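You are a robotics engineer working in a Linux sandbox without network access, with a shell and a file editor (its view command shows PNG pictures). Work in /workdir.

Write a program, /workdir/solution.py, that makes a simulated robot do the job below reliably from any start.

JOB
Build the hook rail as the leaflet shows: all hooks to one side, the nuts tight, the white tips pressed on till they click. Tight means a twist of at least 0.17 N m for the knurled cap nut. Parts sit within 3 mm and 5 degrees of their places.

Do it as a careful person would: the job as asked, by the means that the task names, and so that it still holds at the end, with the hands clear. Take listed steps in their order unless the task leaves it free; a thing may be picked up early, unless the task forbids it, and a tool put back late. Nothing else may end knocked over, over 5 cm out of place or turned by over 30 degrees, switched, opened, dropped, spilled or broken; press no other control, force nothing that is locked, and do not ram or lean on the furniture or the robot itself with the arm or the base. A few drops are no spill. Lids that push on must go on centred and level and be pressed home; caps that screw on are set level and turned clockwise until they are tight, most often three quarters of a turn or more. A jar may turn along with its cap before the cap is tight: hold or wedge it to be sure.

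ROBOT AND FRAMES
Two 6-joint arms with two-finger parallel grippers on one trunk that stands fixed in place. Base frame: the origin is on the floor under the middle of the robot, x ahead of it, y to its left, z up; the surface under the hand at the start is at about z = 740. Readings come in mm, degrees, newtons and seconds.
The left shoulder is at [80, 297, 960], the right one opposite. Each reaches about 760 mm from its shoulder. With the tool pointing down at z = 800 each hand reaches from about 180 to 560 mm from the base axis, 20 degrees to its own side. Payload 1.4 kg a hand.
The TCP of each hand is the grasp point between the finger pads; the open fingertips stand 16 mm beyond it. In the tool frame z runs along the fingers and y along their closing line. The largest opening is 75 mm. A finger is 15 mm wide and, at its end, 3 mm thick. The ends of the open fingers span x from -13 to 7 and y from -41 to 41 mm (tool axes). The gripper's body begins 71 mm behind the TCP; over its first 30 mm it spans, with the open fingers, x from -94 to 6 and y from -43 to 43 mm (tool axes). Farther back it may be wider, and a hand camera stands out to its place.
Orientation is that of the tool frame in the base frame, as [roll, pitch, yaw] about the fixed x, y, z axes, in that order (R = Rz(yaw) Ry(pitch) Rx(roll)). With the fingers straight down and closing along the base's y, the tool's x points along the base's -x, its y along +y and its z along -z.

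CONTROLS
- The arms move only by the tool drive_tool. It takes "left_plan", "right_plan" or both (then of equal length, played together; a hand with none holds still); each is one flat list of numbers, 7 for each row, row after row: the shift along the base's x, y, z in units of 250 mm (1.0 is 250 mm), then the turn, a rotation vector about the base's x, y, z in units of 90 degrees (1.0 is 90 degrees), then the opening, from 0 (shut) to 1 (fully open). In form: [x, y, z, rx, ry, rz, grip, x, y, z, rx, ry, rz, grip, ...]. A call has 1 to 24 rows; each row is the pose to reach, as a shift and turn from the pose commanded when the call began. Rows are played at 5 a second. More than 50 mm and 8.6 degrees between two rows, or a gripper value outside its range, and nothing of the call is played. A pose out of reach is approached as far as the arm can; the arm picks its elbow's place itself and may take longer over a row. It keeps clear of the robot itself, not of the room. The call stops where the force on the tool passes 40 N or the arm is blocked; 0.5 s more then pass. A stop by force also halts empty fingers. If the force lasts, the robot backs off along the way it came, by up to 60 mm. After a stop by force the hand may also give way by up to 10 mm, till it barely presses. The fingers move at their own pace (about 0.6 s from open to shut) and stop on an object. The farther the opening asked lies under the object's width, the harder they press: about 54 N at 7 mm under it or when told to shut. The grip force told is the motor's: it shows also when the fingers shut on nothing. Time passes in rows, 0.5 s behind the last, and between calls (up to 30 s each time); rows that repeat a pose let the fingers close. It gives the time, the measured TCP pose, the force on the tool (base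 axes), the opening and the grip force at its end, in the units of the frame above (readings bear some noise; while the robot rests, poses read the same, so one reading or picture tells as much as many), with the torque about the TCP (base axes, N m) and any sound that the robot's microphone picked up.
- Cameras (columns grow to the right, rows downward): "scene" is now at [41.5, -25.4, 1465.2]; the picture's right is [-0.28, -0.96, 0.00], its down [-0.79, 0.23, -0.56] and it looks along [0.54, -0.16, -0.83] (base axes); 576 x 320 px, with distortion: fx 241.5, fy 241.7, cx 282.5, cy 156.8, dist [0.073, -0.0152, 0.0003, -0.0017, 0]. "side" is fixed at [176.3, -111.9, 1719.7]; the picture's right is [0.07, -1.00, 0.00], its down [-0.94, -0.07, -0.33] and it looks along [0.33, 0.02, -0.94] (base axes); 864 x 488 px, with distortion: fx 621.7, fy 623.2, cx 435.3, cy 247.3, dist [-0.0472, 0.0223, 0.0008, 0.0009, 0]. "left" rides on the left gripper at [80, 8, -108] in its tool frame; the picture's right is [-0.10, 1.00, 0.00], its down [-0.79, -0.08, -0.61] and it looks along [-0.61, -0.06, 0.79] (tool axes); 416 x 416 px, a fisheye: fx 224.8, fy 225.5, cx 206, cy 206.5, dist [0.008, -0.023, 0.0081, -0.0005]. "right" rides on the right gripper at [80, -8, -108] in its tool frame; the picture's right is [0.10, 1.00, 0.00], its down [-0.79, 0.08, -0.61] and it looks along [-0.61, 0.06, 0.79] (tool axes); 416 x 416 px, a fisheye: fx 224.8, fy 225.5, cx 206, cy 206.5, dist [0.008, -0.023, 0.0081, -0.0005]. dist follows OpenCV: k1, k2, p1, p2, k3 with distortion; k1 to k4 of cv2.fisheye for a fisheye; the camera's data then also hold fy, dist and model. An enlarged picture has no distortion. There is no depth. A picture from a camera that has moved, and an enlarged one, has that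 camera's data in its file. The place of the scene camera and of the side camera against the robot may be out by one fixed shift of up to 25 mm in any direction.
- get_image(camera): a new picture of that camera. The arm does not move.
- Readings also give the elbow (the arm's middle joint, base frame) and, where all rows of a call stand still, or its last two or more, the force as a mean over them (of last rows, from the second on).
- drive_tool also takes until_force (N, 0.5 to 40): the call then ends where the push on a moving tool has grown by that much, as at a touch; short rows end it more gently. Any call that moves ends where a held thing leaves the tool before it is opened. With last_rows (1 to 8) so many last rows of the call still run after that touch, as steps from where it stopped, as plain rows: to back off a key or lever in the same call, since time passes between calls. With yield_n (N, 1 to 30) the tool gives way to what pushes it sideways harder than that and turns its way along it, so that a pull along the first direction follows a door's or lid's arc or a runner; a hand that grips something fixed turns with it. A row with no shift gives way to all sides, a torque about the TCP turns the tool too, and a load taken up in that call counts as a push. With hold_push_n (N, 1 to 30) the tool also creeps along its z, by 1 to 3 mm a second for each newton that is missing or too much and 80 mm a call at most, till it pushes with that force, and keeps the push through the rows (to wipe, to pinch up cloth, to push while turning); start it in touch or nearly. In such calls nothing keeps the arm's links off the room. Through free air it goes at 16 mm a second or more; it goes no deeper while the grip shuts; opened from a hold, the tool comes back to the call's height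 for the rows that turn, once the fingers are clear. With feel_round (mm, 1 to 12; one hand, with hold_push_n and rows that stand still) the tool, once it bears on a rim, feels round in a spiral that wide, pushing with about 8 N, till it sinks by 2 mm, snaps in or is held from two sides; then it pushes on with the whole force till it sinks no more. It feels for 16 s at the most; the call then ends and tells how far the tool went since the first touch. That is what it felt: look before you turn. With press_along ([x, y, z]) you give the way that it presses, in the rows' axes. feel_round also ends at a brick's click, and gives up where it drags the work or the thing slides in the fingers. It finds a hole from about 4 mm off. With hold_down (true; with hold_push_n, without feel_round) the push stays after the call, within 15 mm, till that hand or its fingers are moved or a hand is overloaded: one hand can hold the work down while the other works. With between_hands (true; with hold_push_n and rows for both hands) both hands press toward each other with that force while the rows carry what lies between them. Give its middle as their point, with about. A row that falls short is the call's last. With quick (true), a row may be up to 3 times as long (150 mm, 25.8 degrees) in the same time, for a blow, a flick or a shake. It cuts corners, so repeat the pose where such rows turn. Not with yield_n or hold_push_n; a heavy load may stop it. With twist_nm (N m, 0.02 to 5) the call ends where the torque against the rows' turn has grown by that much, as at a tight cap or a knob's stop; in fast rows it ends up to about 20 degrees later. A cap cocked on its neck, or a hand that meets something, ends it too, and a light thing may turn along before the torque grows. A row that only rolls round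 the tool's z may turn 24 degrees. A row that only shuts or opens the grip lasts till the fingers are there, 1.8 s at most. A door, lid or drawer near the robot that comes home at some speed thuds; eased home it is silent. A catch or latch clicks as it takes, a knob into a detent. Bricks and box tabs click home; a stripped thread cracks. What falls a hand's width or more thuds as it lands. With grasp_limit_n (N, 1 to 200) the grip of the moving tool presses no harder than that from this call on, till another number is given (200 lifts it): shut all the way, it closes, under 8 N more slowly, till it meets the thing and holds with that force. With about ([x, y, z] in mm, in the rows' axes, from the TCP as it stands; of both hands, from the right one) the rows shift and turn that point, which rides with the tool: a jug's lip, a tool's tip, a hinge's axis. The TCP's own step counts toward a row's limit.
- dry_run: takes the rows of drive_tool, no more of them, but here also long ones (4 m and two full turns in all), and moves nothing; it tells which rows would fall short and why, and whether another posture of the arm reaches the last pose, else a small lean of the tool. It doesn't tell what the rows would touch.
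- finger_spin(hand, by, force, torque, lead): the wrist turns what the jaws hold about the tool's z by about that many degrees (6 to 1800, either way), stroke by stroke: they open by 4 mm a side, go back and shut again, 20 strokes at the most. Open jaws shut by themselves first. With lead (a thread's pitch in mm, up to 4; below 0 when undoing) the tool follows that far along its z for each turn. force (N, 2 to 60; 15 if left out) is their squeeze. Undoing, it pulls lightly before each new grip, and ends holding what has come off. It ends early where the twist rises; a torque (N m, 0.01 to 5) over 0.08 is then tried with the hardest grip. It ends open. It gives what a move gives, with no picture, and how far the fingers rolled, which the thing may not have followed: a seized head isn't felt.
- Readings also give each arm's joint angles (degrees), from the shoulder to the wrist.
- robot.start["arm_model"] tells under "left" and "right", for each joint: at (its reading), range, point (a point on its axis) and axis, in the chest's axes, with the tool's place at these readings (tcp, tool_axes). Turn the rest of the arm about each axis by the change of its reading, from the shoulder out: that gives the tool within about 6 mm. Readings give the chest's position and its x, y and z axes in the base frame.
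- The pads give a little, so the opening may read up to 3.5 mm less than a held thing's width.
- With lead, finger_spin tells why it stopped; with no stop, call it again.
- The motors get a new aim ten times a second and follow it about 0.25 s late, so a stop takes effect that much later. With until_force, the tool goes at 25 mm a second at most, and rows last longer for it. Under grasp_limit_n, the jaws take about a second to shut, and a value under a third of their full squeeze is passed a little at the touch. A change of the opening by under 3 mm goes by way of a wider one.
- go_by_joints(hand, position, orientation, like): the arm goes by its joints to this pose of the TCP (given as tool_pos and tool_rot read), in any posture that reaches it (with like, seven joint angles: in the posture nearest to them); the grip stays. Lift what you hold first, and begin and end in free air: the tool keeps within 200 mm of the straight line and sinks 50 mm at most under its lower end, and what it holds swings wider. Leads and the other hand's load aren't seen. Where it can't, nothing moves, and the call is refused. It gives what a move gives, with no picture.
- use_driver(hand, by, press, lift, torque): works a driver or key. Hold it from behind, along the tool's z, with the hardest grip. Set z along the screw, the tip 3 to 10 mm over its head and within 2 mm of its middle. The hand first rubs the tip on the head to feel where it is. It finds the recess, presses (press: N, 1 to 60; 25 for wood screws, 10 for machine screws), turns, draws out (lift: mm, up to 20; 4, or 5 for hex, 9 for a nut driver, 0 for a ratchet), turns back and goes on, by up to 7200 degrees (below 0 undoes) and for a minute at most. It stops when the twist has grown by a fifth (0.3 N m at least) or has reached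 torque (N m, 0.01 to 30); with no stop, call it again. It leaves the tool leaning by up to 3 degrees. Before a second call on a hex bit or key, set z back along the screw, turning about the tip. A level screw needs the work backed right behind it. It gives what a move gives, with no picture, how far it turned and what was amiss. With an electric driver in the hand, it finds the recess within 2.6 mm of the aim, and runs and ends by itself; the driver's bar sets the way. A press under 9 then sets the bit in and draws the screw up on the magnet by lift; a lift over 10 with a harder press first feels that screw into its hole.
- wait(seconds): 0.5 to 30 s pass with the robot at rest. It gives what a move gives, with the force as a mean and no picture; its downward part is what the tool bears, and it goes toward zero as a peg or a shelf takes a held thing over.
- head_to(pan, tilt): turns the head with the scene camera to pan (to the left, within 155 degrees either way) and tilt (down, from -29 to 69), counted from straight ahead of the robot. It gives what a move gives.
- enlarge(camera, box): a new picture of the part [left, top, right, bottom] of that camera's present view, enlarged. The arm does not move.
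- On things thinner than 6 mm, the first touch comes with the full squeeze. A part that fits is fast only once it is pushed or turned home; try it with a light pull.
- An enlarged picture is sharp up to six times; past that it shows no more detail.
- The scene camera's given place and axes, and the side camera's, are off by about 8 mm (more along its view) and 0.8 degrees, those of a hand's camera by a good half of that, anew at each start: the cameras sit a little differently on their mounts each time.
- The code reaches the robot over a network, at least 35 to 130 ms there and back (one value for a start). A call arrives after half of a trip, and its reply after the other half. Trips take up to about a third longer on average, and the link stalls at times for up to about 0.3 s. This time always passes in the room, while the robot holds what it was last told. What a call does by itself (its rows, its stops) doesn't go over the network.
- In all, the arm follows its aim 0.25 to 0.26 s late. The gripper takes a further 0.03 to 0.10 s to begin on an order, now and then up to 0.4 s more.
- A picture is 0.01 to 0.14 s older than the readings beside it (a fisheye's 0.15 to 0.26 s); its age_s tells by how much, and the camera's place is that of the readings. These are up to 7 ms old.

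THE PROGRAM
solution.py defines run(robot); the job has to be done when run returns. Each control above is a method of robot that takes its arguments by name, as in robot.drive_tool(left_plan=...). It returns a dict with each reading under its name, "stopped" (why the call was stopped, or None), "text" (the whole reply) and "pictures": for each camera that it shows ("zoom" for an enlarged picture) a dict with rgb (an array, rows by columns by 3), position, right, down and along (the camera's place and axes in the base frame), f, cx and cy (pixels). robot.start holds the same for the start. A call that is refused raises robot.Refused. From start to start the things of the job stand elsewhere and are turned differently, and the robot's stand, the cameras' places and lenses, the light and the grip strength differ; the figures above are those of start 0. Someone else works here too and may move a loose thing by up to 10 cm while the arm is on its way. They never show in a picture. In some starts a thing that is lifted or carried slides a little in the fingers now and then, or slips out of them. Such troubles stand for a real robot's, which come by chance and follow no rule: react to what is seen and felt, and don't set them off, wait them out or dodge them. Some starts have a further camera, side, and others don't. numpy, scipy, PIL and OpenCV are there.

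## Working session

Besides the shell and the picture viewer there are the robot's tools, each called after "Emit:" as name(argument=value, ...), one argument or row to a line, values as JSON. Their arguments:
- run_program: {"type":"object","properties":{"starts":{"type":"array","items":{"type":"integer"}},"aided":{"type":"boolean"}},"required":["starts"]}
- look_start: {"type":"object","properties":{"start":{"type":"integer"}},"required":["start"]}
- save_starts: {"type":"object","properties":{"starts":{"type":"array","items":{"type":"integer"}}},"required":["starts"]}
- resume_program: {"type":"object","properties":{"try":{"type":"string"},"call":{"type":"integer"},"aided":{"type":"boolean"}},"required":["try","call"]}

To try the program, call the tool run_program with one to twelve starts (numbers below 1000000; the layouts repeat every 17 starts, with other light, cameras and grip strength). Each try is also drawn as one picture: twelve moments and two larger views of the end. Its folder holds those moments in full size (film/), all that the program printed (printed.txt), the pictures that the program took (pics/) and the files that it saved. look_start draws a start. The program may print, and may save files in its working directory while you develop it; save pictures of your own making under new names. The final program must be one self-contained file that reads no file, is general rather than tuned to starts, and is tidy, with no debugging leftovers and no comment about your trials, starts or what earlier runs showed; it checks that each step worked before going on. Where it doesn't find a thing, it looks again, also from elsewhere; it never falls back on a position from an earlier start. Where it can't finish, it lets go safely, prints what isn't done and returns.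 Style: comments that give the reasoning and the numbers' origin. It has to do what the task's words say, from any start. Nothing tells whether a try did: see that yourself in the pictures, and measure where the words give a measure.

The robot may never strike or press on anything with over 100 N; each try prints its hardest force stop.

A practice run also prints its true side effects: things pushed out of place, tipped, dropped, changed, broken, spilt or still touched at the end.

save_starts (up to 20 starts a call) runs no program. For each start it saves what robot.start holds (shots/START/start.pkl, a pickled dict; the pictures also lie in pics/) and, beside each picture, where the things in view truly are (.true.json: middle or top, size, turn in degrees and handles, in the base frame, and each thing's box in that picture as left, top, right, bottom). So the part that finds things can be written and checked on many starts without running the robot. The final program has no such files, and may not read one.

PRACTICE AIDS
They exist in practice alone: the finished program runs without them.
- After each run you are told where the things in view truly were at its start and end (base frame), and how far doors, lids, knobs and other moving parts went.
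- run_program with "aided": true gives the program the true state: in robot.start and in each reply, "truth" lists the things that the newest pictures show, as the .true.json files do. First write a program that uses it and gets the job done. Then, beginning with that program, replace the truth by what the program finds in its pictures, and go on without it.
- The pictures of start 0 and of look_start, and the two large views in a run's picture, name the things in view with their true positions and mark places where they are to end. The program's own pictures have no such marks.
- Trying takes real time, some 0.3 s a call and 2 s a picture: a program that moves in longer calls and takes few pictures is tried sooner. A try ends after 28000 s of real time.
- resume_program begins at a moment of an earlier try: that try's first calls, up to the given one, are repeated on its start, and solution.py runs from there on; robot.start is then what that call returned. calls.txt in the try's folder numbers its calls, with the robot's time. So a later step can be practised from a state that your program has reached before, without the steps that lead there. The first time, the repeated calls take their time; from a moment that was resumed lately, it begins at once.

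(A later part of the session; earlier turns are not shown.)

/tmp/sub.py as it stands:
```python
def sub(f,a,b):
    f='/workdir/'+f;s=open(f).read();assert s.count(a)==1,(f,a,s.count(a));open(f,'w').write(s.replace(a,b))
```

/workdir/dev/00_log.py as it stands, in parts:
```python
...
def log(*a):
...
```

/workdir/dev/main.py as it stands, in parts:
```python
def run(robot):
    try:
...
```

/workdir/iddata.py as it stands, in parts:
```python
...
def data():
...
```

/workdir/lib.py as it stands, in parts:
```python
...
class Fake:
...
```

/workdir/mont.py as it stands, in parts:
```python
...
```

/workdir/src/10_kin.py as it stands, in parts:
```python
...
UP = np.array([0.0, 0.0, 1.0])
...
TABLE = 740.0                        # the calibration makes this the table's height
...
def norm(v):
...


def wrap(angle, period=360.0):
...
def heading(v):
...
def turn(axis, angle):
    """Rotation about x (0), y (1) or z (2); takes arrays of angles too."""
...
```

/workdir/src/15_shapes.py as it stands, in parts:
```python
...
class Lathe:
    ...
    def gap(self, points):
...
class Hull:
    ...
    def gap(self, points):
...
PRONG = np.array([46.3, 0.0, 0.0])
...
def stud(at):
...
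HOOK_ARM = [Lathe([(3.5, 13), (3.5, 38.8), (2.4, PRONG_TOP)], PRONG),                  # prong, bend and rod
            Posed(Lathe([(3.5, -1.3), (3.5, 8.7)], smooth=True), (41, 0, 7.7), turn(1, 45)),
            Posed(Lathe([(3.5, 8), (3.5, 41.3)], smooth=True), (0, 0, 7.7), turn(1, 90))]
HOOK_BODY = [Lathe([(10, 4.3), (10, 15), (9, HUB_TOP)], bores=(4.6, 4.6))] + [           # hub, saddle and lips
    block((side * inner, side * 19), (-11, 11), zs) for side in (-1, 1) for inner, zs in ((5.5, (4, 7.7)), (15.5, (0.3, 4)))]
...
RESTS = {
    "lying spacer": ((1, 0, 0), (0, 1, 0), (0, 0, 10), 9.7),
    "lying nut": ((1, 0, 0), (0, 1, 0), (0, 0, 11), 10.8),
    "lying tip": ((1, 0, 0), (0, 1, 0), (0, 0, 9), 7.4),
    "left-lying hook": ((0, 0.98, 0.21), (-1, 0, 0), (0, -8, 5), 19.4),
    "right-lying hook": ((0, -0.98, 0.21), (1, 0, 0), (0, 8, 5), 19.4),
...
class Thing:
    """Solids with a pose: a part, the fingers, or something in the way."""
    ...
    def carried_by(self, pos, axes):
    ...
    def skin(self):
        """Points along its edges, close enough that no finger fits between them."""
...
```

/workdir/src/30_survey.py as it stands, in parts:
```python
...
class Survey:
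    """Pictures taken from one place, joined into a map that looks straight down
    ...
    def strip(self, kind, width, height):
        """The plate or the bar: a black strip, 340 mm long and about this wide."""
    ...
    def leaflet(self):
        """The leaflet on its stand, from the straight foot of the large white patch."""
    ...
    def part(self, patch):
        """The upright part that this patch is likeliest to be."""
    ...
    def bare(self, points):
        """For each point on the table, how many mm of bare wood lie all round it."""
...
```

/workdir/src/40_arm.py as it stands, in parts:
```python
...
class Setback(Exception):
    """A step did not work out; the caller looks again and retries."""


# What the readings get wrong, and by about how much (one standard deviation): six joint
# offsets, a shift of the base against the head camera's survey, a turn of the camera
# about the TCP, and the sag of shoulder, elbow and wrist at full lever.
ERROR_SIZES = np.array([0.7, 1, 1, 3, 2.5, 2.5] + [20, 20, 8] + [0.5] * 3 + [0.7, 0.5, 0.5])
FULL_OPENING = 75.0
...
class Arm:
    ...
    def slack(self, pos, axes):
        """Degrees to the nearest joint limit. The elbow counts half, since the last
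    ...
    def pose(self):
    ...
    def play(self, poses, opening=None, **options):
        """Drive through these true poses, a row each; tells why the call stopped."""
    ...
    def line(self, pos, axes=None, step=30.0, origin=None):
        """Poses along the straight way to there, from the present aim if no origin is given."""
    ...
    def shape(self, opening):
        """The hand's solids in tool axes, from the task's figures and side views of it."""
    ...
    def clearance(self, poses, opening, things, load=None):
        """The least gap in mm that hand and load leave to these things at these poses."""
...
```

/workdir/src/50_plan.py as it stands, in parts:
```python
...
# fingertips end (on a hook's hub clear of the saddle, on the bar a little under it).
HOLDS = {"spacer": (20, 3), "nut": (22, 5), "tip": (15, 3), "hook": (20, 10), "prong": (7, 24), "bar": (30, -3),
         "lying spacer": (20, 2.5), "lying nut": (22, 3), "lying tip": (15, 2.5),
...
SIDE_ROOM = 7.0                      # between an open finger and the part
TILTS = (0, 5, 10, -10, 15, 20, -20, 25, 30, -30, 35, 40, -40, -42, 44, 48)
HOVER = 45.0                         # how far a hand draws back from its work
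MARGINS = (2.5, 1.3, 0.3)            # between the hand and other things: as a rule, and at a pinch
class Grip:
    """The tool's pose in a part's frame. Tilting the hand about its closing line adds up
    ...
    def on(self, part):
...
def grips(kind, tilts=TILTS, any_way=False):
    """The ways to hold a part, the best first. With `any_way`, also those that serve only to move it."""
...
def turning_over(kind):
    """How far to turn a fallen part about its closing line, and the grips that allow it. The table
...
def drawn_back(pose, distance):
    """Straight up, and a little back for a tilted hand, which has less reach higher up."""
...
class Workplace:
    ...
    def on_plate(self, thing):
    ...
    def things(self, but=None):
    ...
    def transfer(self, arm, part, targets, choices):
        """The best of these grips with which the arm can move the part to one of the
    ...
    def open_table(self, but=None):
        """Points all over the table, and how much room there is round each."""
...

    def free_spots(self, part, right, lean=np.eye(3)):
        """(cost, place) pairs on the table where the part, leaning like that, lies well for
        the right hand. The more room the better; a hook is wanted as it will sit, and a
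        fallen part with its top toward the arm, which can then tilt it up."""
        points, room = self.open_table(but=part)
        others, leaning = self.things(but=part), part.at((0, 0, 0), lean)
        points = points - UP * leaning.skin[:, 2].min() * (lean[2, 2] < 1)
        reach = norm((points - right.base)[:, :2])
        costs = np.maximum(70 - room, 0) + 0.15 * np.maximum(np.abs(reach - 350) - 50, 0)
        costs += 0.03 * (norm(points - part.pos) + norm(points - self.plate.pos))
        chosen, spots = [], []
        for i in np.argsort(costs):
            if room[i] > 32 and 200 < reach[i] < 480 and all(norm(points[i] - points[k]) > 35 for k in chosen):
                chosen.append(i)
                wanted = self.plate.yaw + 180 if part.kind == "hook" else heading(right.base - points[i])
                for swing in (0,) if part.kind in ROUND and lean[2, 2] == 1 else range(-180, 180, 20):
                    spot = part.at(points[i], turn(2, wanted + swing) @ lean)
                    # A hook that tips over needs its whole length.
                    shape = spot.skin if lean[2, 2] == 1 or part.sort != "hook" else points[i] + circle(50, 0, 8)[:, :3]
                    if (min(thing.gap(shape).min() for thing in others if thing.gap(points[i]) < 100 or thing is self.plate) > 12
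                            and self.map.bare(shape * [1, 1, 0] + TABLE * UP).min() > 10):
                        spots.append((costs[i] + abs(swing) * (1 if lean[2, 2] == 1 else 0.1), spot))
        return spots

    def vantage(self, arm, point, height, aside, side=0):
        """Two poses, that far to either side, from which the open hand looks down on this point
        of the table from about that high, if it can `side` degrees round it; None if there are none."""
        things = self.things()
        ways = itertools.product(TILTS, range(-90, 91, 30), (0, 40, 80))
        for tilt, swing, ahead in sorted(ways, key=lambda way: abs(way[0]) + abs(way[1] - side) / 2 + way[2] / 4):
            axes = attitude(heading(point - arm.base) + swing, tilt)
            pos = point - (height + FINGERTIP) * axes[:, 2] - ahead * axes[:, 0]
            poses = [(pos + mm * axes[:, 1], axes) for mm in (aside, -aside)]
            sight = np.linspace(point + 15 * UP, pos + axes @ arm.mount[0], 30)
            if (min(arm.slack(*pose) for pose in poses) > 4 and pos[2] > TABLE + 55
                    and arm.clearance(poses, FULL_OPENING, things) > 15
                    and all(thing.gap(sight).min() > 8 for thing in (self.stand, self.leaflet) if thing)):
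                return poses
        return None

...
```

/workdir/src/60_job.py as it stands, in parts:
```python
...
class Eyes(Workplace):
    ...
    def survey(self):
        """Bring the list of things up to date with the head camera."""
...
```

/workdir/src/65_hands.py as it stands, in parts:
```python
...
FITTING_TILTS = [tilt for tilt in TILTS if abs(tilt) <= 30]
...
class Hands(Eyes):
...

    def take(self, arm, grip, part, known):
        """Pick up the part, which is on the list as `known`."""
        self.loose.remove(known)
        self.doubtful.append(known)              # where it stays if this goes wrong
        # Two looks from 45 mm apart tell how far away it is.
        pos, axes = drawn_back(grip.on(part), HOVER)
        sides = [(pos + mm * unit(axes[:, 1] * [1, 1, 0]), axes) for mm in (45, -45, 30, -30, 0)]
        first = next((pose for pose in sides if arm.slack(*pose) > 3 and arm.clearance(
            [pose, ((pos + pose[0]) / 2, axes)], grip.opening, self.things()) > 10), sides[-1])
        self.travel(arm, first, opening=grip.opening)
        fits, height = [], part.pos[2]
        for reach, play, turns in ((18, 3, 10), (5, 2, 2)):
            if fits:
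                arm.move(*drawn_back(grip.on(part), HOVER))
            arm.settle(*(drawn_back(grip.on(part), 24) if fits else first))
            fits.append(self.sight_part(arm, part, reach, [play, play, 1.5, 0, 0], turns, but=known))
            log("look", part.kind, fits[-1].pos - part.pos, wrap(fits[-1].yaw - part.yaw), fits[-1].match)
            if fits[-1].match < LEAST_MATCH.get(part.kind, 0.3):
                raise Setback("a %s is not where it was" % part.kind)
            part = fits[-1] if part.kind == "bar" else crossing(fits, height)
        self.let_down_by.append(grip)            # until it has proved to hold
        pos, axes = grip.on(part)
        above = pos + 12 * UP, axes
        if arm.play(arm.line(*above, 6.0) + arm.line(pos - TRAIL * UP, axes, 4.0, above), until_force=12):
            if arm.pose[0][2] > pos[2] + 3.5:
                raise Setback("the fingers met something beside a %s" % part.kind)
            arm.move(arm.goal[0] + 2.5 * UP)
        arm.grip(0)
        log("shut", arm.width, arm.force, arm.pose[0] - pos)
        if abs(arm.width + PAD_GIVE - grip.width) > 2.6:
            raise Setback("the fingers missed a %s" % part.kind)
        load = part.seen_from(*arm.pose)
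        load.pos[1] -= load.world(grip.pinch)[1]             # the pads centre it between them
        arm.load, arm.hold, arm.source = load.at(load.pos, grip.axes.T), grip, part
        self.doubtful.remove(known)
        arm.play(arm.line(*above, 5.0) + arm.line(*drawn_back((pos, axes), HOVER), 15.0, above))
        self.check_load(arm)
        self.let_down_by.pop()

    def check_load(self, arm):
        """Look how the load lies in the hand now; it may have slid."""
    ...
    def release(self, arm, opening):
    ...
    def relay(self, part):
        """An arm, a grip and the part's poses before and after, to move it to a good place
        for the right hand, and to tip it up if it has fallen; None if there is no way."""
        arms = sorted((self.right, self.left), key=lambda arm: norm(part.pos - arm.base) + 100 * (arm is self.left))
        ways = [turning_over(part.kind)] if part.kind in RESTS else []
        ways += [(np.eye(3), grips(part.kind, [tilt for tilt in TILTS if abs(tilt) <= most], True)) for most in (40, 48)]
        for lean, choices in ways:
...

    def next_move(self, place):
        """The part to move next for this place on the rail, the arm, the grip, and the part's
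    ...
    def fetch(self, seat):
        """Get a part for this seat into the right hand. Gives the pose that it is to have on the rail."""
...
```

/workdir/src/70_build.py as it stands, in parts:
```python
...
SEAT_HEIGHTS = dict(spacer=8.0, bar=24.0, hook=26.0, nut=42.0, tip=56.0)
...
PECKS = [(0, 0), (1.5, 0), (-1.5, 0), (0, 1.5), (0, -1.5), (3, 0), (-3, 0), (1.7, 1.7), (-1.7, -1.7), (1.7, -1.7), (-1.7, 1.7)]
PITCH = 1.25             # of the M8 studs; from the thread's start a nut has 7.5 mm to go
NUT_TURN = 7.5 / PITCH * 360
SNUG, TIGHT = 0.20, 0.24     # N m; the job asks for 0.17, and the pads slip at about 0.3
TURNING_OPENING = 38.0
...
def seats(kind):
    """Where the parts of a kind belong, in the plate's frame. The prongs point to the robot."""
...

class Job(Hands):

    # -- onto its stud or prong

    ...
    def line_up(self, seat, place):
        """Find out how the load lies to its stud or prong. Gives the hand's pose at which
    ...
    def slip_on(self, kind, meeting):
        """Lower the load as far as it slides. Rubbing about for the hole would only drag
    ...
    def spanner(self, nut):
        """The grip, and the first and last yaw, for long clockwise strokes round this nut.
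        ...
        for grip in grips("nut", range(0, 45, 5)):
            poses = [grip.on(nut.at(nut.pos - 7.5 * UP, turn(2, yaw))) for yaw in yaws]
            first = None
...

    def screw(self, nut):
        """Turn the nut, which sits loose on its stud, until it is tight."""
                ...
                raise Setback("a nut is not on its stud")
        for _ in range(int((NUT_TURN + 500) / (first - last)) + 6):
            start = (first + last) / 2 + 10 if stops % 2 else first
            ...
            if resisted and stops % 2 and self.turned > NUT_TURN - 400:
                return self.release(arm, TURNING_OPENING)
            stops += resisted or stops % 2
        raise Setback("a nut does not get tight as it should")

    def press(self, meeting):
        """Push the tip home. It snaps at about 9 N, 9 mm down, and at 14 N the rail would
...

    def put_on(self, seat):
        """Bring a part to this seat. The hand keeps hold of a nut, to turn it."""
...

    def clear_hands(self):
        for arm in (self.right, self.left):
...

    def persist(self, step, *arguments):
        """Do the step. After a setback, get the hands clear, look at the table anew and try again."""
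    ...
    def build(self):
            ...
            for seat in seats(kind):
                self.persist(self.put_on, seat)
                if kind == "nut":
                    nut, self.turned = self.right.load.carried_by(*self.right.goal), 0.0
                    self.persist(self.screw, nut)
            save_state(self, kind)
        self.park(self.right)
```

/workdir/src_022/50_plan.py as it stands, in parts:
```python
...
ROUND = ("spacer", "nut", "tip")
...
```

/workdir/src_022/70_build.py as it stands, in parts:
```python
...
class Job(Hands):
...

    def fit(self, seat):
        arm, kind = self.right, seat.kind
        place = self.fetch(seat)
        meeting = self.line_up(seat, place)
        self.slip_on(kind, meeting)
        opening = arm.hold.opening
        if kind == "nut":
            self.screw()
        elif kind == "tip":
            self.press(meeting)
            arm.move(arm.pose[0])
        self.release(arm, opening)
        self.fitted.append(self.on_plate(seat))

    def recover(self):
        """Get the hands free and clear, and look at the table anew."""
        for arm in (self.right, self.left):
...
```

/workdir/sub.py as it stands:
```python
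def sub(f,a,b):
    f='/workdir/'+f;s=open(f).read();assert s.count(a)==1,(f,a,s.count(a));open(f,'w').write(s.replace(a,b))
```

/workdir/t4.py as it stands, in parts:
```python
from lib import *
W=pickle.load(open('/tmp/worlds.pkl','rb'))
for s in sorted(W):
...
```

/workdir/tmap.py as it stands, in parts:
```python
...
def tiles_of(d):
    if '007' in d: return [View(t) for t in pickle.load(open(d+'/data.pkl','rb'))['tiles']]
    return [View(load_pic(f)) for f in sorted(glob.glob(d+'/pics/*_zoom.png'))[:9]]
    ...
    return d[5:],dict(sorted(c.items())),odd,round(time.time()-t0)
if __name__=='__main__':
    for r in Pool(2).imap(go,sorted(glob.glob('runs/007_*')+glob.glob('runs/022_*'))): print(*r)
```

```bash
cd /workdir && cat > /tmp/ed.py <<'EOF'
from sub import sub
f='src/65_hands.py'
sub(f,'''    def take(self, arm, grip, part, known):
        """Pick up the part, which is on the list as `known`."""
        self.loose.remove(known)
        self.doubtful.append(known)              # where it stays if this goes wrong
        # Two looks''','''    def grasp(self, arm, grip, part, known):
        """Shut the fingers on the part, which is on the lists as `known`."""
        # Two looks''')
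sub(f,'''        self.let_down_by.append(grip)            # until it has proved to hold
''','')
sub(f,'''        self.doubtful.remove(known)
        arm.play(arm.line(*above, 5.0) + arm.line(*drawn_back((pos, axes), HOVER), 15.0, above))
        self.check_load(arm)
''','''
    def take(self, arm, grip, part, known):
        """Pick up the part. If that goes wrong, both it and the grip stay in doubt."""
        self.loose.remove(known)
        self.doubtful.append(known)
        self.let_down_by.append(grip)
        self.grasp(arm, grip, part, known)
        self.doubtful.remove(known)
        pos, axes = grip.on(arm.source)
        above = pos + 12 * UP, axes
        arm.play(arm.line(*above, 5.0) + arm.line(*drawn_back((pos, axes), HOVER), 15.0, above))
        self.check_load(arm)
''')
sub(f,'''                raise Setback("a %s is not where it was" % part.kind)''','''                raise Gone("a %s is not where it was" % part.kind)''')
sub('src/40_arm.py','''    """A step did not work out; the caller looks again and retries."""

''','''    """A step did not work out; the caller looks again and retries."""


class Gone(Setback):
    """A part is not where it was."""

''')
f='src/70_build.py'
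s=open(f).read()
a=s.index('    def screw(self, nut):');b=s.index('        for _ in range(int((NUT_TURN + 500)')
s=s[:a]+'''    def regrip(self):
        """Take hold of the nut that a setback has left on its stud."""
        seated = self.fitted[-1]
        nut = seated.at(seated.pos + UP * (NUT_TRAVEL - sunk(self.turned)))
        plan = self.transfer(self.right, nut, [(0, nut)], grips("nut", FITTING_TILTS))
        if not plan:
            raise Setback("there is no room to turn a nut")
        try:
            self.grasp(self.right, *plan[:2], seated)
        except Gone:
            self.fitted, self.turned = self.fitted[:-1], None
            raise

    def screw(self):
        """Turn the nut that the right hand holds on its stud until it is tight."""
        arm, self.turned = self.right, self.turned or 0.0
        nut = Thing("nut", arm.load.carried_by(*arm.goal).pos + sunk(self.turned) * UP)
        arm.load, tilt, stops = None, arm.hold.tilt, 0
        grip, first, last = self.spanner(nut)
        if first - last < 30:
            raise Setback("there is no room to turn a nut")
        log("spanner", grip.tilt, first - last)
        yaw = lambda: (first + last) / 2 + wrap(heading(arm.pose[1][:, 1]) - 90 - (first + last) / 2)
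        at = lambda yaw, down, tilt=grip.tilt: Grip("nut", tilt).on(nut.at(nut.pos - down * UP, turn(2, yaw)))
'''+s[b:]
s=s.replace('''                return self.release(arm, TURNING_OPENING)
''','''                self.turned = None
                return
''')
a=s.index('    def put_on(self, seat):');b=s.index('    def clear_hands')
s=s[:a]+'''    def fit(self, seat):
        arm, kind = self.right, seat.kind
        if self.turned is None:
            meeting = self.line_up(seat, self.fetch(seat))
            arm.clicked = False
            self.slip_on(kind, meeting)
            if kind == "tip":
                self.press(meeting)
            self.fitted.append(self.on_plate(seat))
        else:
            self.regrip()
        if kind == "nut":
            self.screw()
        self.release(arm, arm.hold.opening)

'''+s[b:]
s=s.replace('''                self.persist(self.put_on, seat)
                if kind == "nut":
                    nut, self.turned = self.right.load.carried_by(*self.right.goal), 0.0
                    self.persist(self.screw, nut)
''','''                self.persist(self.fit, seat)
''')
s=s.replace('''PITCH = 1.25             # of the M8 studs; from the thread's start a nut has 7.5 mm to go
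NUT_TURN = 7.5 / PITCH * 360
''','''PITCH, NUT_TRAVEL = 1.25, 7.5    # of the M8 studs, and from the thread's start down to the hook
NUT_TURN = NUT_TRAVEL / PITCH * 360
''').replace('nut.pos - 7.5 * UP','nut.pos - NUT_TRAVEL * UP')
s=s.replace('''class Job(Hands):
''','''def sunk(turned):
    """How far down a nut is after that many degrees."""
    return min(turned, NUT_TURN) / 360 * PITCH


class Job(Hands):
    turned = None            # how far the newest nut has been turned, as long as it is not tight
''')
open(f,'w').write(s)
EOF
python3 /tmp/ed.py; ./build.sh dev/00_log.py dev/main.py
cat > tplan.py <<'EOF'
from ld import *
import time
from multiprocessing import Pool
def world(run):
    tiles=tiles_of(run)
    start=pickle.load(open(run+'/data.pkl','rb'))['start'] if '007' in run else pickle.load(open(run+'/spacer.pkl','rb'))['start']
    P=Job(Fake(start))
    def hm():
        e=Survey(tiles).strip('plate',62,TABLE).pos[2]-TABLE
        for t in tiles: t.pos=t.pos-UP*e
        return Survey(tiles)
    P.head_map=hm;P.survey()
    if '007' in run: off=pickle.load(open('/tmp/worlds.pkl','rb'))[int(run.split('start')[1])]['off']
    else: off=pickle.load(open(run+'/spacer.pkl','rb'))['arms']['right']['errors'][6:9]
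    P.right.errors[6:9]=P.left.errors[6:9]=off;P.doubtful=[]
    return P
from tmap import tiles_of
def go(run):
    P=world(run);t0=time.time();res=run[5:]
    for kind in SEAT_HEIGHTS:
        out=[]
        for seat in seats(kind):
            tg=P.on_plate(seat);txt=''
            if not any(p.sort==kind for p in P.loose): out.append('-');P.fitted.append(tg);continue
            for n in range(4):
                try: part,A,g,s,end=P.next_move(tg)
                except Setback: txt+='NONE'+str(P.doubtful[0].pos.round());P.doubtful=[];break
                m='' if P.margin==MARGINS[0] else '!%.1f'%P.margin
                P.loose.remove(part)
                if norm(end.pos-tg.pos)<1: txt+='F%d'%g.tilt+('(%d,%d)'%(g.turned,g.roll) if kind=='bar' or g.turned%180 else '')+m;break
                txt+='%s%s%s%d%s>'%(A.side[0],'p'*(g.hold=='prong'),'N'*(part.kind!=kind),g.tilt,m);P.loose.append(end)
            if kind=='nut':
                g,a,b=P.spanner(tg.at(tg.pos+7*UP));txt+='[%d:%d]'%(g.tilt,a-b)
            P.fitted.append(tg);out.append(txt)
        res+=' | '+kind+' '+' '.join(out)
    return res+' %ds'%(time.time()-t0)
if __name__=='__main__':
    runs=sys.argv[1:] or sorted(glob.glob('runs/007_*'))+[d for d in sorted(glob.glob('runs/022_*')) if glob.glob(d+'/spacer.pkl')]
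    for r in Pool(2).imap(go,runs): print(r,flush=True)
EOF
ls /tmp/worlds.pkl; timeout 560 python3 tplan.py
```

```text
/tmp/worlds.pkl
007_start0 | spacer l0>F0 l0>F0 l0>F0 l25>F0 | bar F0(-90,12) | hook F0(-30,0) F5 F20 r0>F0 | nut F15[10:204] l0>F0[0:204] l0>F0[0:204] l48>F0[0:204] | tip F0 F0 F0 F0 3s
007_start1 | spacer F0 F0 F-10 F20 | bar F0(90,0) | hook F0 F0 F10 rp0>F0 | nut F0[0:204] F0[0:204] l0>F0[0:204] l30>F0[0:204] | tip F0 F0 F0 r-40>F0 7s
007_start10 | spacer F0 F0 F0 F25 | bar F0(90,0) | hook F0 F0(165,0) F0 F0(150,0) | nut F0[0:204] F0[0:204] l0>F0[0:204] - | tip F0 F0 F0 l0>F0 1s
007_start11 | spacer F0 F20 F25 F30 | bar F0(90,-4) | hook F0 F0 F-10(210,0) rp48>F0 | nut F0[0:204] F0[0:204] F0[0:204] l0>F0[0:204] | tip F0 F0 F0 F30 3s
007_start13 | spacer F0 F0 F30 l0>F0 | bar F20(90,0) | hook F0 r0>F0 r0>F0 r20>F0 | nut F0[0:204] F30[0:204] l0>F0[0:204] l0>F0[0:204] | tip F20 F20 F30 F30 5s
007_start14 | spacer F25 F30 r40>F0 l0>F0 | bar F5(90,-12) | hook F30 F0(-30,0) F0(195,0) rp40>F0 | nut F25[35:119] F20[10:204] l0>F0[0:204] l25>F0[0:204] | tip F-10 F0 F0 F0 4s
007_start16 | spacer F20 r40>F0 l0>F0 l44>F0 | bar F0(-90,12) | hook F20(195,0) F10(210,0) r0>F5 NONE[ 691. -581.  740.] | nut F20[30:153] F0[10:204] l48>F0[5:204] l0>F0[0:204] | tip F0 F0 r35>F0 l0>F0 10s
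007_start2 | spacer F25 l0>F0 l0>F0 l25>F0 | bar F0(-90,8) | hook F15 F5 F25 r-10>F0 | nut F0[10:204] F0[5:204] F0[0:204] l40>F0[0:204] | tip F0 F0 F0 F10 4s
007_start4 | spacer F0 F0 F0 F0 | bar F0(-90,0) | hook F0 F0(150,0) r0>F0 r-20>F0 | nut F0[0:204] F0[0:204] F25[0:204] l0>F0[0:204] | tip F0 F0 F0 F30 4s
007_start5 | spacer F0 F0 F0 F20 | bar F0(-90,4) | hook F0(-30,0) r0>F0 r0>F0 NONE[ 685. -535.  740.] | nut F0[5:204] F0[0:204] F0[0:204] F30[0:204] | tip F0 F0 r35>F0 l30>F0 9s
007_start6 | spacer F0 F0 F25 F30 | bar F0(90,0) | hook F0 F0 F0 r-10>F0 | nut F0[0:204] F0[0:204] l0>F0[0:204] - | tip F0 F0 F0 F0 2s
007_start7 | spacer F0 F0 F0 F30 | bar F0(-90,0) | hook F0 F0(150,0) F10 rp20>F0 | nut F0[0:204] F0[0:204] F30[0:204] l0>F0[0:204] | tip F0 F0 F0 F30 2s
022_start17 | spacer F30 l0>F5 l0>F0 l25>F0 | bar F0(-90,8) | hook F0(-30,0) F5 F25 r0>F0 | nut F0[10:204] F30[0:204] l0>F0[0:204] l48>F0[0:204] | tip F0 F0 F0 F0 3s
022_start18 | spacer F0 F0 F-10 F20 | bar F0(90,0) | hook F0 F0 F10 r-20>F0 | nut F0[0:204] F0[0:204] F30[0:204] r40>F0[0:204] | tip F0 F0 F0 - 2s
022_start19 | spacer F20 F30 l0>F0 l25>F0 | bar F-5(-90,4) | hook F10 F0 F25 r-10>F0 | nut F0[10:204] F0[0:204] F0[0:204] - | tip F0 F0 F0 F10 4s
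022_start21 | spacer F0 F0 F0 F0 | bar F0(90,0) | hook F0 F0(150,0) F-10(150,0) r0>F0 | nut F0[0:204] F0[0:204] F25[0:204] l0>F0[0:204] | tip F0 F0 F0 F30 3s
022_start22 | spacer F0 F0 F0 F20 | bar F0(-90,0) | hook F0(-30,0) r0>F0 r0>F0 r48!1.3>F0 | nut F0[5:204] F0[0:204] F30[0:204] - | tip F0 F0 r35>F0 l30>F0 7s
022_start23 | spacer F0 F0 F25 F30 | bar F0(90,0) | hook F0(195,0) F0 F0 r0>F0 | nut F0[0:204] F0[0:204] F0[0:204] - | tip F0 F-10 F0 F0 2s
022_start24 | spacer F0 F0 F0 F25 | bar F10(90,0) | hook F0 F0(150,0) F0 F20(210,0) | nut F0[0:204] F0[0:204] F30[0:204] l0>F0[0:204] | tip F0 F0 F0 F30 1s
022_start25 | spacer F10 l0>F0 l25>F0 l0>F0 | bar F-5(-90,0) | hook F0(-30,0) F0 r0>F0 r10>F0(150,0) | nut F0[10:204] F0[0:204] l0>F0[0:204] l0>F0[0:204] | tip F0 F0 F0 F25 4s
022_start26 | spacer F0 F0 F0 l0>F0 | bar F0(-90,4) | hook F10(165,0) F0(150,0) F10 r0>F0 | nut F0[10:204] F0[0:204] F30[0:204] l40>F0[0:204] | tip F0 F0 F0 F0 3s
022_start27 | spacer F0 F0 F-10 F25 | bar F0(90,0) | hook F0 F0(165,0) F0 F0(150,0) | nut F0[0:204] F0[0:204] l0>F0[0:204] - | tip F0 F0 F0 l0>F0 1s
022_start28 | spacer F0 F25 F30 r35>F0 | bar F0(90,-8) | hook F5 F5 r0>F0 rp48!1.3>F0 | nut F0[0:204] F0[0:204] F15[0:204] l0>F0[0:204] | tip F0 F0 F0 r35>F0 6s
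```

```bash
cd /workdir && cat > t.py <<'EOF'
from tplan import *
for run in ['runs/007_start16','runs/007_start5','runs/022_start22','runs/007_start11','runs/022_start28','runs/007_start14']:
    P=world(run);R=P.right
    h=max([p for p in P.loose if p.kind=='hook'],key=lambda p:norm(p.pos-R.base))
    P.loose=[p for p in P.loose if p.kind in('nut','tip') or p is h]
    d=h.pos-R.base-R.errors[6:9]
    print(run,h.pos.round(),'r',norm(d[:2]).round(),'prong r',norm((d+h.axes@PRONG)[:2]).round(),'yaw rel',wrap(h.yaw-heading(d)).round(),'leaflet gap',P.leaflet.gap(h.skin).min().round())
    rows=[]
    for g in grips('hook',(35,40,44,48,52,56,60),True):
        pose=g.on(h);s=min(R.slack(*pose),R.slack(*drawn_back(pose,HOVER)))
        if s>0:
            hs=[(pose[0]+so.corners@pose[1].T)[:,2].min()-TABLE for so in R.shape(g.opening)]
            way=[drawn_back(pose,mm) for mm in (0,15,45)]
            rest=Thing('rest',h.pos,h.axes,HOOK_BODY if g.hold=='prong' else HOOK_ARM)
            rows.append((g.hold,g.tilt,g.turned,round(float(s),1),round(float(min(hs[2:])),1),round(float(R.clearance(way,g.opening,P.things(h))),1),round(float(R.clearance(way,g.opening,[rest])),1)))
    for r in sorted(rows,key=lambda r:-min(r[3]/2,r[4]-2,r[5],r[6]))[:6]: print('   ',r)
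EOF
python3 t.py; python3 mont.py 3 0.4 runs/022_start22/v000_map.jpg runs/022_start28/v000_map.jpg
```

```text
runs/007_start16 [ 691. -581.  740.] r 680.0 prong r 707.0 yaw rel -55.0 leaflet gap 112.0
    ('prong', 56, 45, 4.7, 15.6, 125.2, 18.2)
    ('prong', 56, 60, 4.6, 15.6, 138.6, 16.3)
    ('prong', 60, 45, 9.9, 4.3, 124.8, 18.5)
    ('prong', 60, 60, 9.9, 4.3, 138.4, 16.3)
    ('prong', 60, 30, 4.3, 4.3, 110.5, 20.5)
    ('prong', 60, 75, 4.1, 4.3, 144.9, 15.7)
runs/007_start5 [ 685. -535.  740.] r 659.0 prong r 697.0 yaw rel -36.0 leaflet gap 240.0
    ('prong', 56, 30, 9.6, 15.7, 35.3, 21.3)
    ('prong', 56, 45, 8.3, 15.7, 15.3, 18.2)
    ('hook', 52, 0, 7.0, 8.6, 65.8, 14.1)
    ('prong', 56, 15, 5.9, 15.7, 77.8, 22.0)
    ('prong', 60, 15, 10.6, 4.0, 78.4, 20.5)
    ('prong', 60, 30, 13.7, 4.0, 36.1, 20.5)
runs/022_start22 [ 689. -518.  740.] r 651.0 prong r 689.0 yaw rel -36.0 leaflet gap 240.0
    ('prong', 56, 30, 12.4, 15.3, 34.8, 21.3)
    ('prong', 56, 45, 11.3, 15.3, 14.2, 18.2)
    ('hook', 52, 0, 10.0, 8.2, 63.3, 14.1)
    ('prong', 56, 15, 9.2, 15.3, 76.7, 22.0)
    ('prong', 52, 30, 7.6, 26.9, 34.5, 20.8)
    ('prong', 52, 45, 6.2, 26.9, 14.6, 17.8)
runs/007_start11 [ 708. -615.  740.] r 703.0 prong r 667.0 yaw rel 142.0 leaflet gap 40.0
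    ('prong', 56, 225, 18.8, 15.4, 20.4, 16.7)
    ('prong', 56, 210, 18.2, 15.4, 13.2, 19.4)
    ('prong', 56, 240, 16.1, 15.4, 25.4, 16.0)
    ('prong', 52, 225, 15.3, 27.0, 20.6, 17.1)
    ('prong', 52, 210, 14.7, 27.0, 13.6, 19.9)
    ('prong', 52, 240, 12.4, 27.0, 24.4, 16.2)
runs/022_start28 [ 698. -616.  740.] r 719.0 prong r 683.0 yaw rel 142.0 leaflet gap 41.0
    ('prong', 56, 225, 14.3, 16.0, 21.0, 16.7)
    ('prong', 56, 210, 13.6, 16.0, 13.1, 19.4)
    ('prong', 56, 240, 11.1, 16.0, 26.5, 16.0)
    ('prong', 52, 225, 10.0, 27.6, 21.3, 17.1)
    ('prong', 52, 210, 9.1, 27.6, 13.5, 19.9)
    ('prong', 56, 195, 8.4, 16.0, 5.3, 22.7)
runs/007_start14 [ 684. -355.  740.] r 628.0 prong r 639.0 yaw rel -77.0 leaflet gap 45.0
    ('prong', 56, 75, 25.2, 16.4, 84.6, 15.9)
    ('prong', 56, 60, 24.2, 16.4, 73.0, 16.3)
    ('prong', 56, 90, 23.7, 16.4, 92.9, 15.0)
    ('prong', 52, 75, 22.5, 28.0, 81.3, 15.9)
    ('prong', 52, 60, 21.4, 28.0, 73.7, 16.1)
    ('prong', 52, 90, 20.9, 28.0, 90.7, 14.8)
```

```bash
cd /workdir && python3 - <<'EOF'
from sub import sub
sub('src/50_plan.py','-42, 44, 48)','-42, 44, 48, 52, 56, 60)')
sub('src/50_plan.py','"prong": (7, 24)','"prong": (7, 27)')
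sub('src/65_hands.py','for most in (40, 48)','for most in (40, 60)')
EOF
timeout 560 python3 tplan.py runs/007_start{16,5,11,14} runs/022_start{22,28}
cat > t.py <<'EOF'
from tplan import *
P=world('runs/022_start21')
rng=np.random.default_rng(0)
P.loose=[p for p in P.loose if p.kind!='bar']
for kind in RESTS:
    for k in range(4):
        while True:
            pos=np.array([rng.uniform(230,620),rng.uniform(-600,250),TABLE])
            t=Thing(kind,pos,turn(2,rng.uniform(-180,180)))
            if min(o.gap(t.skin).min() for o in P.things())>12: break
        keep=P.loose;P.loose=[p for p in keep if p.sort!=t.sort]+[t];txt='';t0=time.time()
        for n in range(3):
            try: part,A,g,s,end=P.next_move(P.on_plate(seats(t.sort)[2]))
            except Setback: txt+=' NONE';P.doubtful=[];break
            txt+=' %s:%s(%s %d,%d m%.1f)->%s z%.2f'%(A.side[0],part.kind,g.hold,g.tilt,g.turned,P.margin,end.pos.round(),end.axes[2,2])
            if end.axes[2,2]<.99: break
            P.loose.remove(part);P.loose.append(end)
        P.loose=keep
        print(kind,pos.round(),round(t.yaw),txt,'%.1fs'%(time.time()-t0),flush=True)
EOF
timeout 500 python3 t.py
```

```text
007_start16 | spacer F20 r40>F0 l0>F0 l44>F0 | bar F0(-90,12) | hook F20(195,0) F10(210,0) r0>F5 rp60>F5 | nut F20[30:153] F0[10:204] l52>F0[5:204] l0>F0[0:204] | tip F0 F0 r35>F0 l0>F0 7s
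007_start5 | spacer F0 F0 F0 F20 | bar F0(-90,4) | hook F0(-30,0) r0>F0 r0>F0 r52>F0(165,0) | nut F0[5:204] F0[0:204] F0[0:204] F30[0:204] | tip F0 F0 r35>F0 l30>F0 7s
007_start11 | spacer F0 F20 F25 F30 | bar F0(90,-4) | hook F0 F0 F-10(210,0) rp48>F0 | nut F0[0:204] F0[0:204] F0[0:204] l0>F0[0:204] | tip F0 F0 F0 F30 4s
007_start14 | spacer F25 F30 r40>F0 l0>F0 | bar F5(90,-12) | hook F30 F0(-30,0) F0(195,0) rp40>F0 | nut F25[35:119] F20[10:204] l0>F0[0:204] l25>F0[0:204] | tip F-10 F0 F0 F0 4s
022_start22 | spacer F0 F0 F0 F20 | bar F0(-90,0) | hook F0(-30,0) r0>F0 r0>F0 r52>F0 | nut F0[5:204] F0[0:204] F30[0:204] - | tip F0 F0 r35>F0 l30>F0 6s
022_start28 | spacer F0 F25 F30 r35>F0 | bar F0(90,-8) | hook F5 F5 r0>F0 rp52>F0 | nut F0[0:204] F0[0:204] F15[0:204] l0>F0[0:204] | tip F0 F0 F0 r35>F0 5s
lying spacer [236.  91. 740.] 149  l:lying spacer(lying spacer -20,180 m2.5)->[340. -20. 740.] z1.00 r:lying spacer(lying spacer 35,180 m2.5)->[ 340. -120.  750.] z0.26 2.1s
lying spacer [595.  93. 740.] -179  l:lying spacer(lying spacer 35,180 m2.5)->[320. -60. 750.] z0.26 0.7s
lying spacer [ 564. -571.  740.] 83  r:lying spacer(lying spacer 40,180 m2.5)->[ 260. -460.  750.] z0.26 0.7s
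lying spacer [299. 134. 740.] 15  l:lying spacer(lying spacer 0,0 m2.5)->[320. -20. 740.] z1.00 r:lying spacer(lying spacer 35,180 m2.5)->[300. -60. 750.] z0.26 2.0s
lying nut [278. -30. 740.] 53  l:lying nut(lying nut -30,0 m2.5)->[280. -60. 751.] z0.26 0.6s
lying nut [613. -17. 740.] 54  r:lying nut(lying nut 35,0 m2.5)->[280.  40. 740.] z1.00 r:lying nut(nut ends 0,-90 m2.5)->[320.  40. 740.] z1.00 r:lying nut(lying nut 35,180 m2.5)->[ 280. -100.  751.] z0.26 2.7s
lying nut [419. 156. 740.] 156  l:lying nut(lying nut 35,180 m2.5)->[280.   0. 751.] z0.26 0.5s
lying nut [263. 108. 740.] 103  l:lying nut(lying nut 0,180 m2.5)->[ 280. -100.  740.] z1.00 r:lying nut(lying nut 0,180 m2.5)->[ 280. -100.  740.] z1.00 r:lying nut(lying nut 0,180 m2.5)->[ 280. -100.  740.] z1.00 3.1s
lying tip [323. 145. 740.] -159  l:lying tip(tip ends 0,90 m2.5)->[280.   0. 740.] z1.00 r:lying tip(lying tip 0,180 m2.5)->[280.   0. 740.] z1.00 r:lying tip(lying tip 0,180 m2.5)->[280.   0. 740.] z1.00 3.2s
lying tip [ 361. -472.  740.] -18  r:lying tip(tip ends 0,-90 m2.5)->[ 340. -440.  740.] z1.00 r:lying tip(lying tip 0,180 m2.5)->[ 340. -440.  740.] z1.00 r:lying tip(lying tip 0,180 m2.5)->[ 340. -440.  740.] z1.00 3.3s
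lying tip [ 541. -404.  740.] -161  r:lying tip(lying tip 35,180 m2.5)->[ 300. -440.  749.] z0.26 0.6s
lying tip [ 388. -431.  740.] -147  r:lying tip(lying tip 35,180 m2.5)->[ 300. -440.  749.] z0.26 0.6s
left-lying hook [308. 201. 740.] -49  l:left-lying hook(left-lying hook -30,0 m2.5)->[280. -60. 748.] z0.26 0.4s
left-lying hook [271. -65. 740.] 154  r:left-lying hook(left-lying hook -10,180 m2.5)->[280. -80. 740.] z1.00 r:left-lying hook(left-lying hook 0,180 m2.5)->[280. -80. 740.] z1.00 r:left-lying hook(left-lying hook 0,180 m2.5)->[280. -80. 740.] z1.00 3.1s
left-lying hook [402. 211. 740.] 0  l:left-lying hook(left-lying hook 0,0 m2.5)->[280.   0. 740.] z1.00 r:left-lying hook(left-lying hook 0,180 m2.5)->[280.   0. 740.] z1.00 r:left-lying hook(left-lying hook 0,180 m2.5)->[280.   0. 740.] z1.00 3.0s
left-lying hook [ 600. -209.  740.] 93  r:left-lying hook(left-lying hook -10,180 m0.3)->[ 340. -280.  740.] z1.00 r:left-lying hook(left-lying hook 0,180 m2.5)->[ 340. -280.  740.] z1.00 r:left-lying hook(left-lying hook 0,180 m2.5)->[ 340. -280.  740.] z1.00 6.0s
right-lying hook [ 594. -502.  740.] 82  NONE 4.9s
right-lying hook [592. 223. 740.] -175  l:right-lying hook(right-lying hook 40,180 m2.5)->[280.   0. 748.] z0.26 0.5s
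right-lying hook [567. 234. 740.] 165  l:right-lying hook(right-lying hook 40,180 m2.5)->[280.   0. 748.] z0.26 0.5s
right-lying hook [288. 227. 740.] 140  l:right-lying hook(right-lying hook 0,180 m2.5)->[ 280. -100.  740.] z1.00 r:right-lying hook(right-lying hook 0,180 m2.5)->[ 280. -100.  740.] z1.00 r:right-lying hook(right-lying hook 0,180 m2.5)->[ 280. -100.  740.] z1.00 3.0s
upturned nut [543. 185. 740.] -84  l:upturned nut(upturned nut -30,0 m2.5)->[280. -80. 749.] z0.26 0.5s
upturned nut [246.  22. 740.] 41  r:upturned nut(upturned nut -30,0 m2.5)->[260.   0. 749.] z0.26 0.6s
upturned nut [241.  11. 740.] -174  r:upturned nut(upturned nut -30,0 m2.5)->[260.  20. 749.] z0.26 0.6s
upturned nut [256. 115. 740.] -156  l:upturned nut(upturned nut -30,0 m2.5)->[280. -60. 749.] z0.26 0.5s
upturned tip [ 364. -234.  740.] 168  r:upturned tip(upturned tip 40,180 m2.5)->[ 260. -140.  746.] z0.26 0.7s
upturned tip [ 576. -408.  740.] -135  r:upturned tip(upturned tip 40,180 m2.5)->[ 260. -420.  746.] z0.26 0.6s
upturned tip [ 342. -102.  740.] 19  r:upturned tip(upturned tip 40,180 m2.5)->[ 260. -140.  746.] z0.26 0.6s
upturned tip [ 604. -286.  740.] 19  r:upturned tip(upturned tip 40,180 m2.5)->[ 260. -420.  746.] z0.26 0.6s
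upturned hook [389. 173. 740.] -164  l:upturned hook(upturned hook 0,180 m2.5)->[ 280. -100.  740.] z1.00 r:upturned hook(upturned hook 0,180 m2.5)->[ 280. -100.  740.] z1.00 r:upturned hook(upturned hook 0,180 m2.5)->[ 280. -100.  740.] z1.00 3.0s
upturned hook [ 598. -492.  740.] 131  r:upturned hook(upturned hook 20,180 m2.5)->[ 380. -540.  740.] z1.00 r:upturned hook(upturned hook 0,180 m2.5)->[ 380. -540.  740.] z1.00 r:upturned hook(upturned hook 0,180 m2.5)->[ 380. -540.  740.] z1.00 3.2s
upturned hook [421. 230. 740.] 99  l:upturned hook(upturned hook 0,180 m2.5)->[ 280. -100.  740.] z1.00 r:upturned hook(upturned hook 0,180 m2.5)->[ 280. -100.  740.] z1.00 r:upturned hook(upturned hook 0,180 m2.5)->[ 280. -100.  740.] z1.00 3.1s
upturned hook [573.  90. 740.] 60  r:upturned hook(upturned hook 40,0 m2.5)->[280.   0. 740.] z1.00 r:upturned hook(upturned hook 0,180 m2.5)->[280.   0. 740.] z1.00 r:upturned hook(upturned hook 0,180 m2.5)->[280.   0. 740.] z1.00 2.9s
```

```bash
cd /workdir && python3 - <<'EOF'
from sub import sub
f='src/50_plan.py'
s=open(f).read()
a=s.index('    def free_spots');b=s.index('    def vantage')
s=s[:a]+'''    def free_spots(self, part, right, lean=None):
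        """(cost, place) pairs on the table where the part lies well for the right hand, or is
        to be left at that lean. The more room the better. A hook is wanted as it will sit,
        and a fallen part where the hand can tip it up."""
        points, room = self.open_table(but=part)
        reach = norm((points - right.base)[:, :2])
        costs = np.maximum(70 - room, 0) + 0.15 * np.maximum(np.abs(reach - 350) - 50, 0)
        costs += 0.03 * (norm(points - part.pos) + norm(points - self.plate.pos))
        shape = part.at((0, 0, 0), np.eye(3) if lean is None else lean)
        shape = shape.at(-UP * shape.skin[:, 2].min() * (lean is not None))
        swings = np.arange(-180, 180, 20) if part.kind not in ROUND or lean is not None else np.zeros(1)
        yaws = turn(2, self.plate.yaw + 180 + swings)
        tipping = turning_over(part.kind)[1] if part.kind in RESTS and lean is None else []
        chosen, spots = [], []
        for i in np.argsort(costs):
            if room[i] > 32 and 200 < reach[i] < 500 and all(norm(points[i] - points[k]) > 35 for k in chosen):
                chosen.append(i)
                # How much room it has, whichever way it is turned; a hook that tips over needs its whole length.
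                skins = points[i] + shape.skin[::4] @ yaws.transpose(0, 2, 1)
                gaps = [thing.gap(skins).min(1) for thing in self.things(but=part) if thing.gap(points[i]) < 100]
                good = np.min(gaps + [self.map.bare(skins * [1, 1, 0] + TABLE * UP).min(1)], 0) > 12
                good &= lean is None or part.sort != "hook" or room[i] > 55
                if tipping:
                    good &= np.max([right.slack(points[i] + yaws @ grip.pos, yaws @ grip.axes) for grip in tipping], 0) > 12
                spots += [(costs[i] + abs(swing) * (part.kind == "hook"), shape.carried_by(points[i], axes))
                          for swing, axes in zip(swings[good], yaws[good])]
        return spots

'''+s[b:]
open(f,'w').write(s)
sub('src/65_hands.py','ways += [(np.eye(3), grips','ways += [(None, grips')
EOF
timeout 500 python3 t.py
```

```text
lying spacer [236.  91. 740.] 149  l:lying spacer(lying spacer -20,180 m2.5)->[260.  20. 740.] z1.00 r:lying spacer(spacer ends -10,-90 m2.5)->[ 340. -120.  740.] z1.00 r:lying spacer(lying spacer 35,180 m2.5)->[ 340. -120.  750.] z0.26 0.7s
lying spacer [595.  93. 740.] -179  l:lying spacer(lying spacer 35,180 m2.5)->[320. -60. 750.] z0.26 0.1s
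lying spacer [ 564. -571.  740.] 83  r:lying spacer(lying spacer 35,180 m2.5)->[ 280. -560.  750.] z0.26 0.1s
lying spacer [299. 134. 740.] 15  l:lying spacer(lying spacer 0,0 m2.5)->[280.   0. 740.] z1.00 r:lying spacer(lying spacer 35,180 m2.5)->[300. -40. 750.] z0.26 0.4s
lying nut [278. -30. 740.] 53  l:lying nut(lying nut -30,0 m2.5)->[ 280. -100.  751.] z0.26 0.1s
lying nut [613. -17. 740.] 54  r:lying nut(lying nut 35,0 m2.5)->[280.   0. 740.] z1.00 l:lying nut(lying nut 35,180 m2.5)->[280.   0. 751.] z0.26 0.3s
lying nut [419. 156. 740.] 156  l:lying nut(lying nut 35,180 m2.5)->[280.   0. 751.] z0.26 0.1s
lying nut [263. 108. 740.] 103  l:lying nut(lying nut 0,180 m2.5)->[260. -20. 740.] z1.00 r:lying nut(nut ends -10,-90 m2.5)->[280. -60. 740.] z1.00 r:lying nut(nut ends 0,-90 m2.5)->[280. -60. 740.] z1.00 0.6s
lying tip [323. 145. 740.] -159  l:lying tip(tip ends 0,90 m2.5)->[280.   0. 740.] z1.00 r:lying tip(lying tip 0,180 m2.5)->[280.   0. 740.] z1.00 r:lying tip(lying tip 35,180 m2.5)->[280. -60. 749.] z0.26 0.6s
lying tip [ 361. -472.  740.] -18  r:lying tip(lying tip 0,0 m2.5)->[ 340. -440.  740.] z1.00 r:lying tip(lying tip 0,0 m2.5)->[ 340. -440.  740.] z1.00 r:lying tip(lying tip 0,0 m2.5)->[ 340. -440.  740.] z1.00 0.6s
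lying tip [ 541. -404.  740.] -161  r:lying tip(lying tip 35,180 m2.5)->[ 340. -420.  749.] z0.26 0.1s
lying tip [ 388. -431.  740.] -147  r:lying tip(lying tip 35,180 m2.5)->[ 340. -420.  749.] z0.26 0.2s
left-lying hook [308. 201. 740.] -49  l:left-lying hook(left-lying hook -30,0 m2.5)->[ 340. -280.  748.] z0.26 0.1s
left-lying hook [271. -65. 740.] 154  r:left-lying hook(left-lying hook -10,180 m2.5)->[280.   0. 740.] z1.00 r:left-lying hook(left-lying hook 35,180 m2.5)->[ 280. -100.  748.] z0.26 0.4s
left-lying hook [402. 211. 740.] 0  l:left-lying hook(left-lying hook 0,0 m2.5)->[280.   0. 740.] z1.00 r:left-lying hook(left-lying hook -30,0 m2.5)->[280.   0. 748.] z0.26 0.3s
left-lying hook [ 600. -209.  740.] 93  r:left-lying hook(left-lying hook -10,180 m0.3)->[ 380. -540.  740.] z1.00 r:left-lying hook(left-lying hook 35,180 m2.5)->[ 380. -540.  748.] z0.26 0.8s
right-lying hook [ 594. -502.  740.] 82  NONE 0.9s
right-lying hook [592. 223. 740.] -175  l:right-lying hook(right-lying hook 35,180 m2.5)->[280.   0. 748.] z0.26 0.2s
right-lying hook [567. 234. 740.] 165  l:right-lying hook(right-lying hook 35,180 m2.5)->[280.   0. 748.] z0.26 0.2s
right-lying hook [288. 227. 740.] 140  l:right-lying hook(right-lying hook 0,180 m2.5)->[280.   0. 740.] z1.00 l:right-lying hook(right-lying hook 35,180 m2.5)->[280.   0. 748.] z0.26 0.4s
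upturned nut [543. 185. 740.] -84  l:upturned nut(upturned nut -30,0 m2.5)->[280. -80. 749.] z0.26 0.1s
upturned nut [246.  22. 740.] 41  r:upturned nut(upturned nut -30,0 m2.5)->[260.  40. 749.] z0.26 0.2s
upturned nut [241.  11. 740.] -174  r:upturned nut(upturned nut -30,0 m2.5)->[260.  20. 749.] z0.26 0.2s
upturned nut [256. 115. 740.] -156  l:upturned nut(upturned nut -30,0 m2.5)->[ 280. -100.  749.] z0.26 0.1s
upturned tip [ 364. -234.  740.] 168  r:upturned tip(upturned tip 40,180 m2.5)->[ 340. -420.  746.] z0.26 0.2s
upturned tip [ 576. -408.  740.] -135  r:upturned tip(upturned tip 40,180 m2.5)->[ 340. -420.  746.] z0.26 0.2s
upturned tip [ 342. -102.  740.] 19  r:upturned tip(upturned tip 40,180 m2.5)->[ 280. -100.  746.] z0.26 0.2s
upturned tip [ 604. -286.  740.] 19  r:upturned tip(upturned tip 40,180 m2.5)->[ 340. -420.  746.] z0.26 0.2s
upturned hook [389. 173. 740.] -164  l:upturned hook(upturned hook 0,180 m2.5)->[280.   0. 740.] z1.00 r:upturned hook(upturned hook 0,180 m2.5)->[280.   0. 740.] z1.00 r:upturned hook(upturned hook 0,180 m2.5)->[280.   0. 740.] z1.00 0.6s
upturned hook [ 598. -492.  740.] 131  r:upturned hook(upturned hook 20,180 m2.5)->[ 420. -540.  740.] z1.00 r:upturned hook(upturned hook 0,180 m2.5)->[ 380. -540.  740.] z1.00 r:upturned hook(upturned hook 0,180 m2.5)->[ 380. -540.  740.] z1.00 0.6s
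upturned hook [421. 230. 740.] 99  l:upturned hook(upturned hook 0,180 m2.5)->[280.   0. 740.] z1.00 r:upturned hook(upturned hook 0,180 m2.5)->[280.   0. 740.] z1.00 r:upturned hook(upturned hook 0,180 m2.5)->[280.   0. 740.] z1.00 0.6s
upturned hook [573.  90. 740.] 60  r:upturned hook(upturned hook 40,0 m2.5)->[280. -80. 740.] z1.00 r:upturned hook(upturned hook 0,0 m2.5)->[280. -80. 740.] z1.00 r:upturned hook(upturned hook 0,0 m2.5)->[280. -80. 740.] z1.00 0.6s
```

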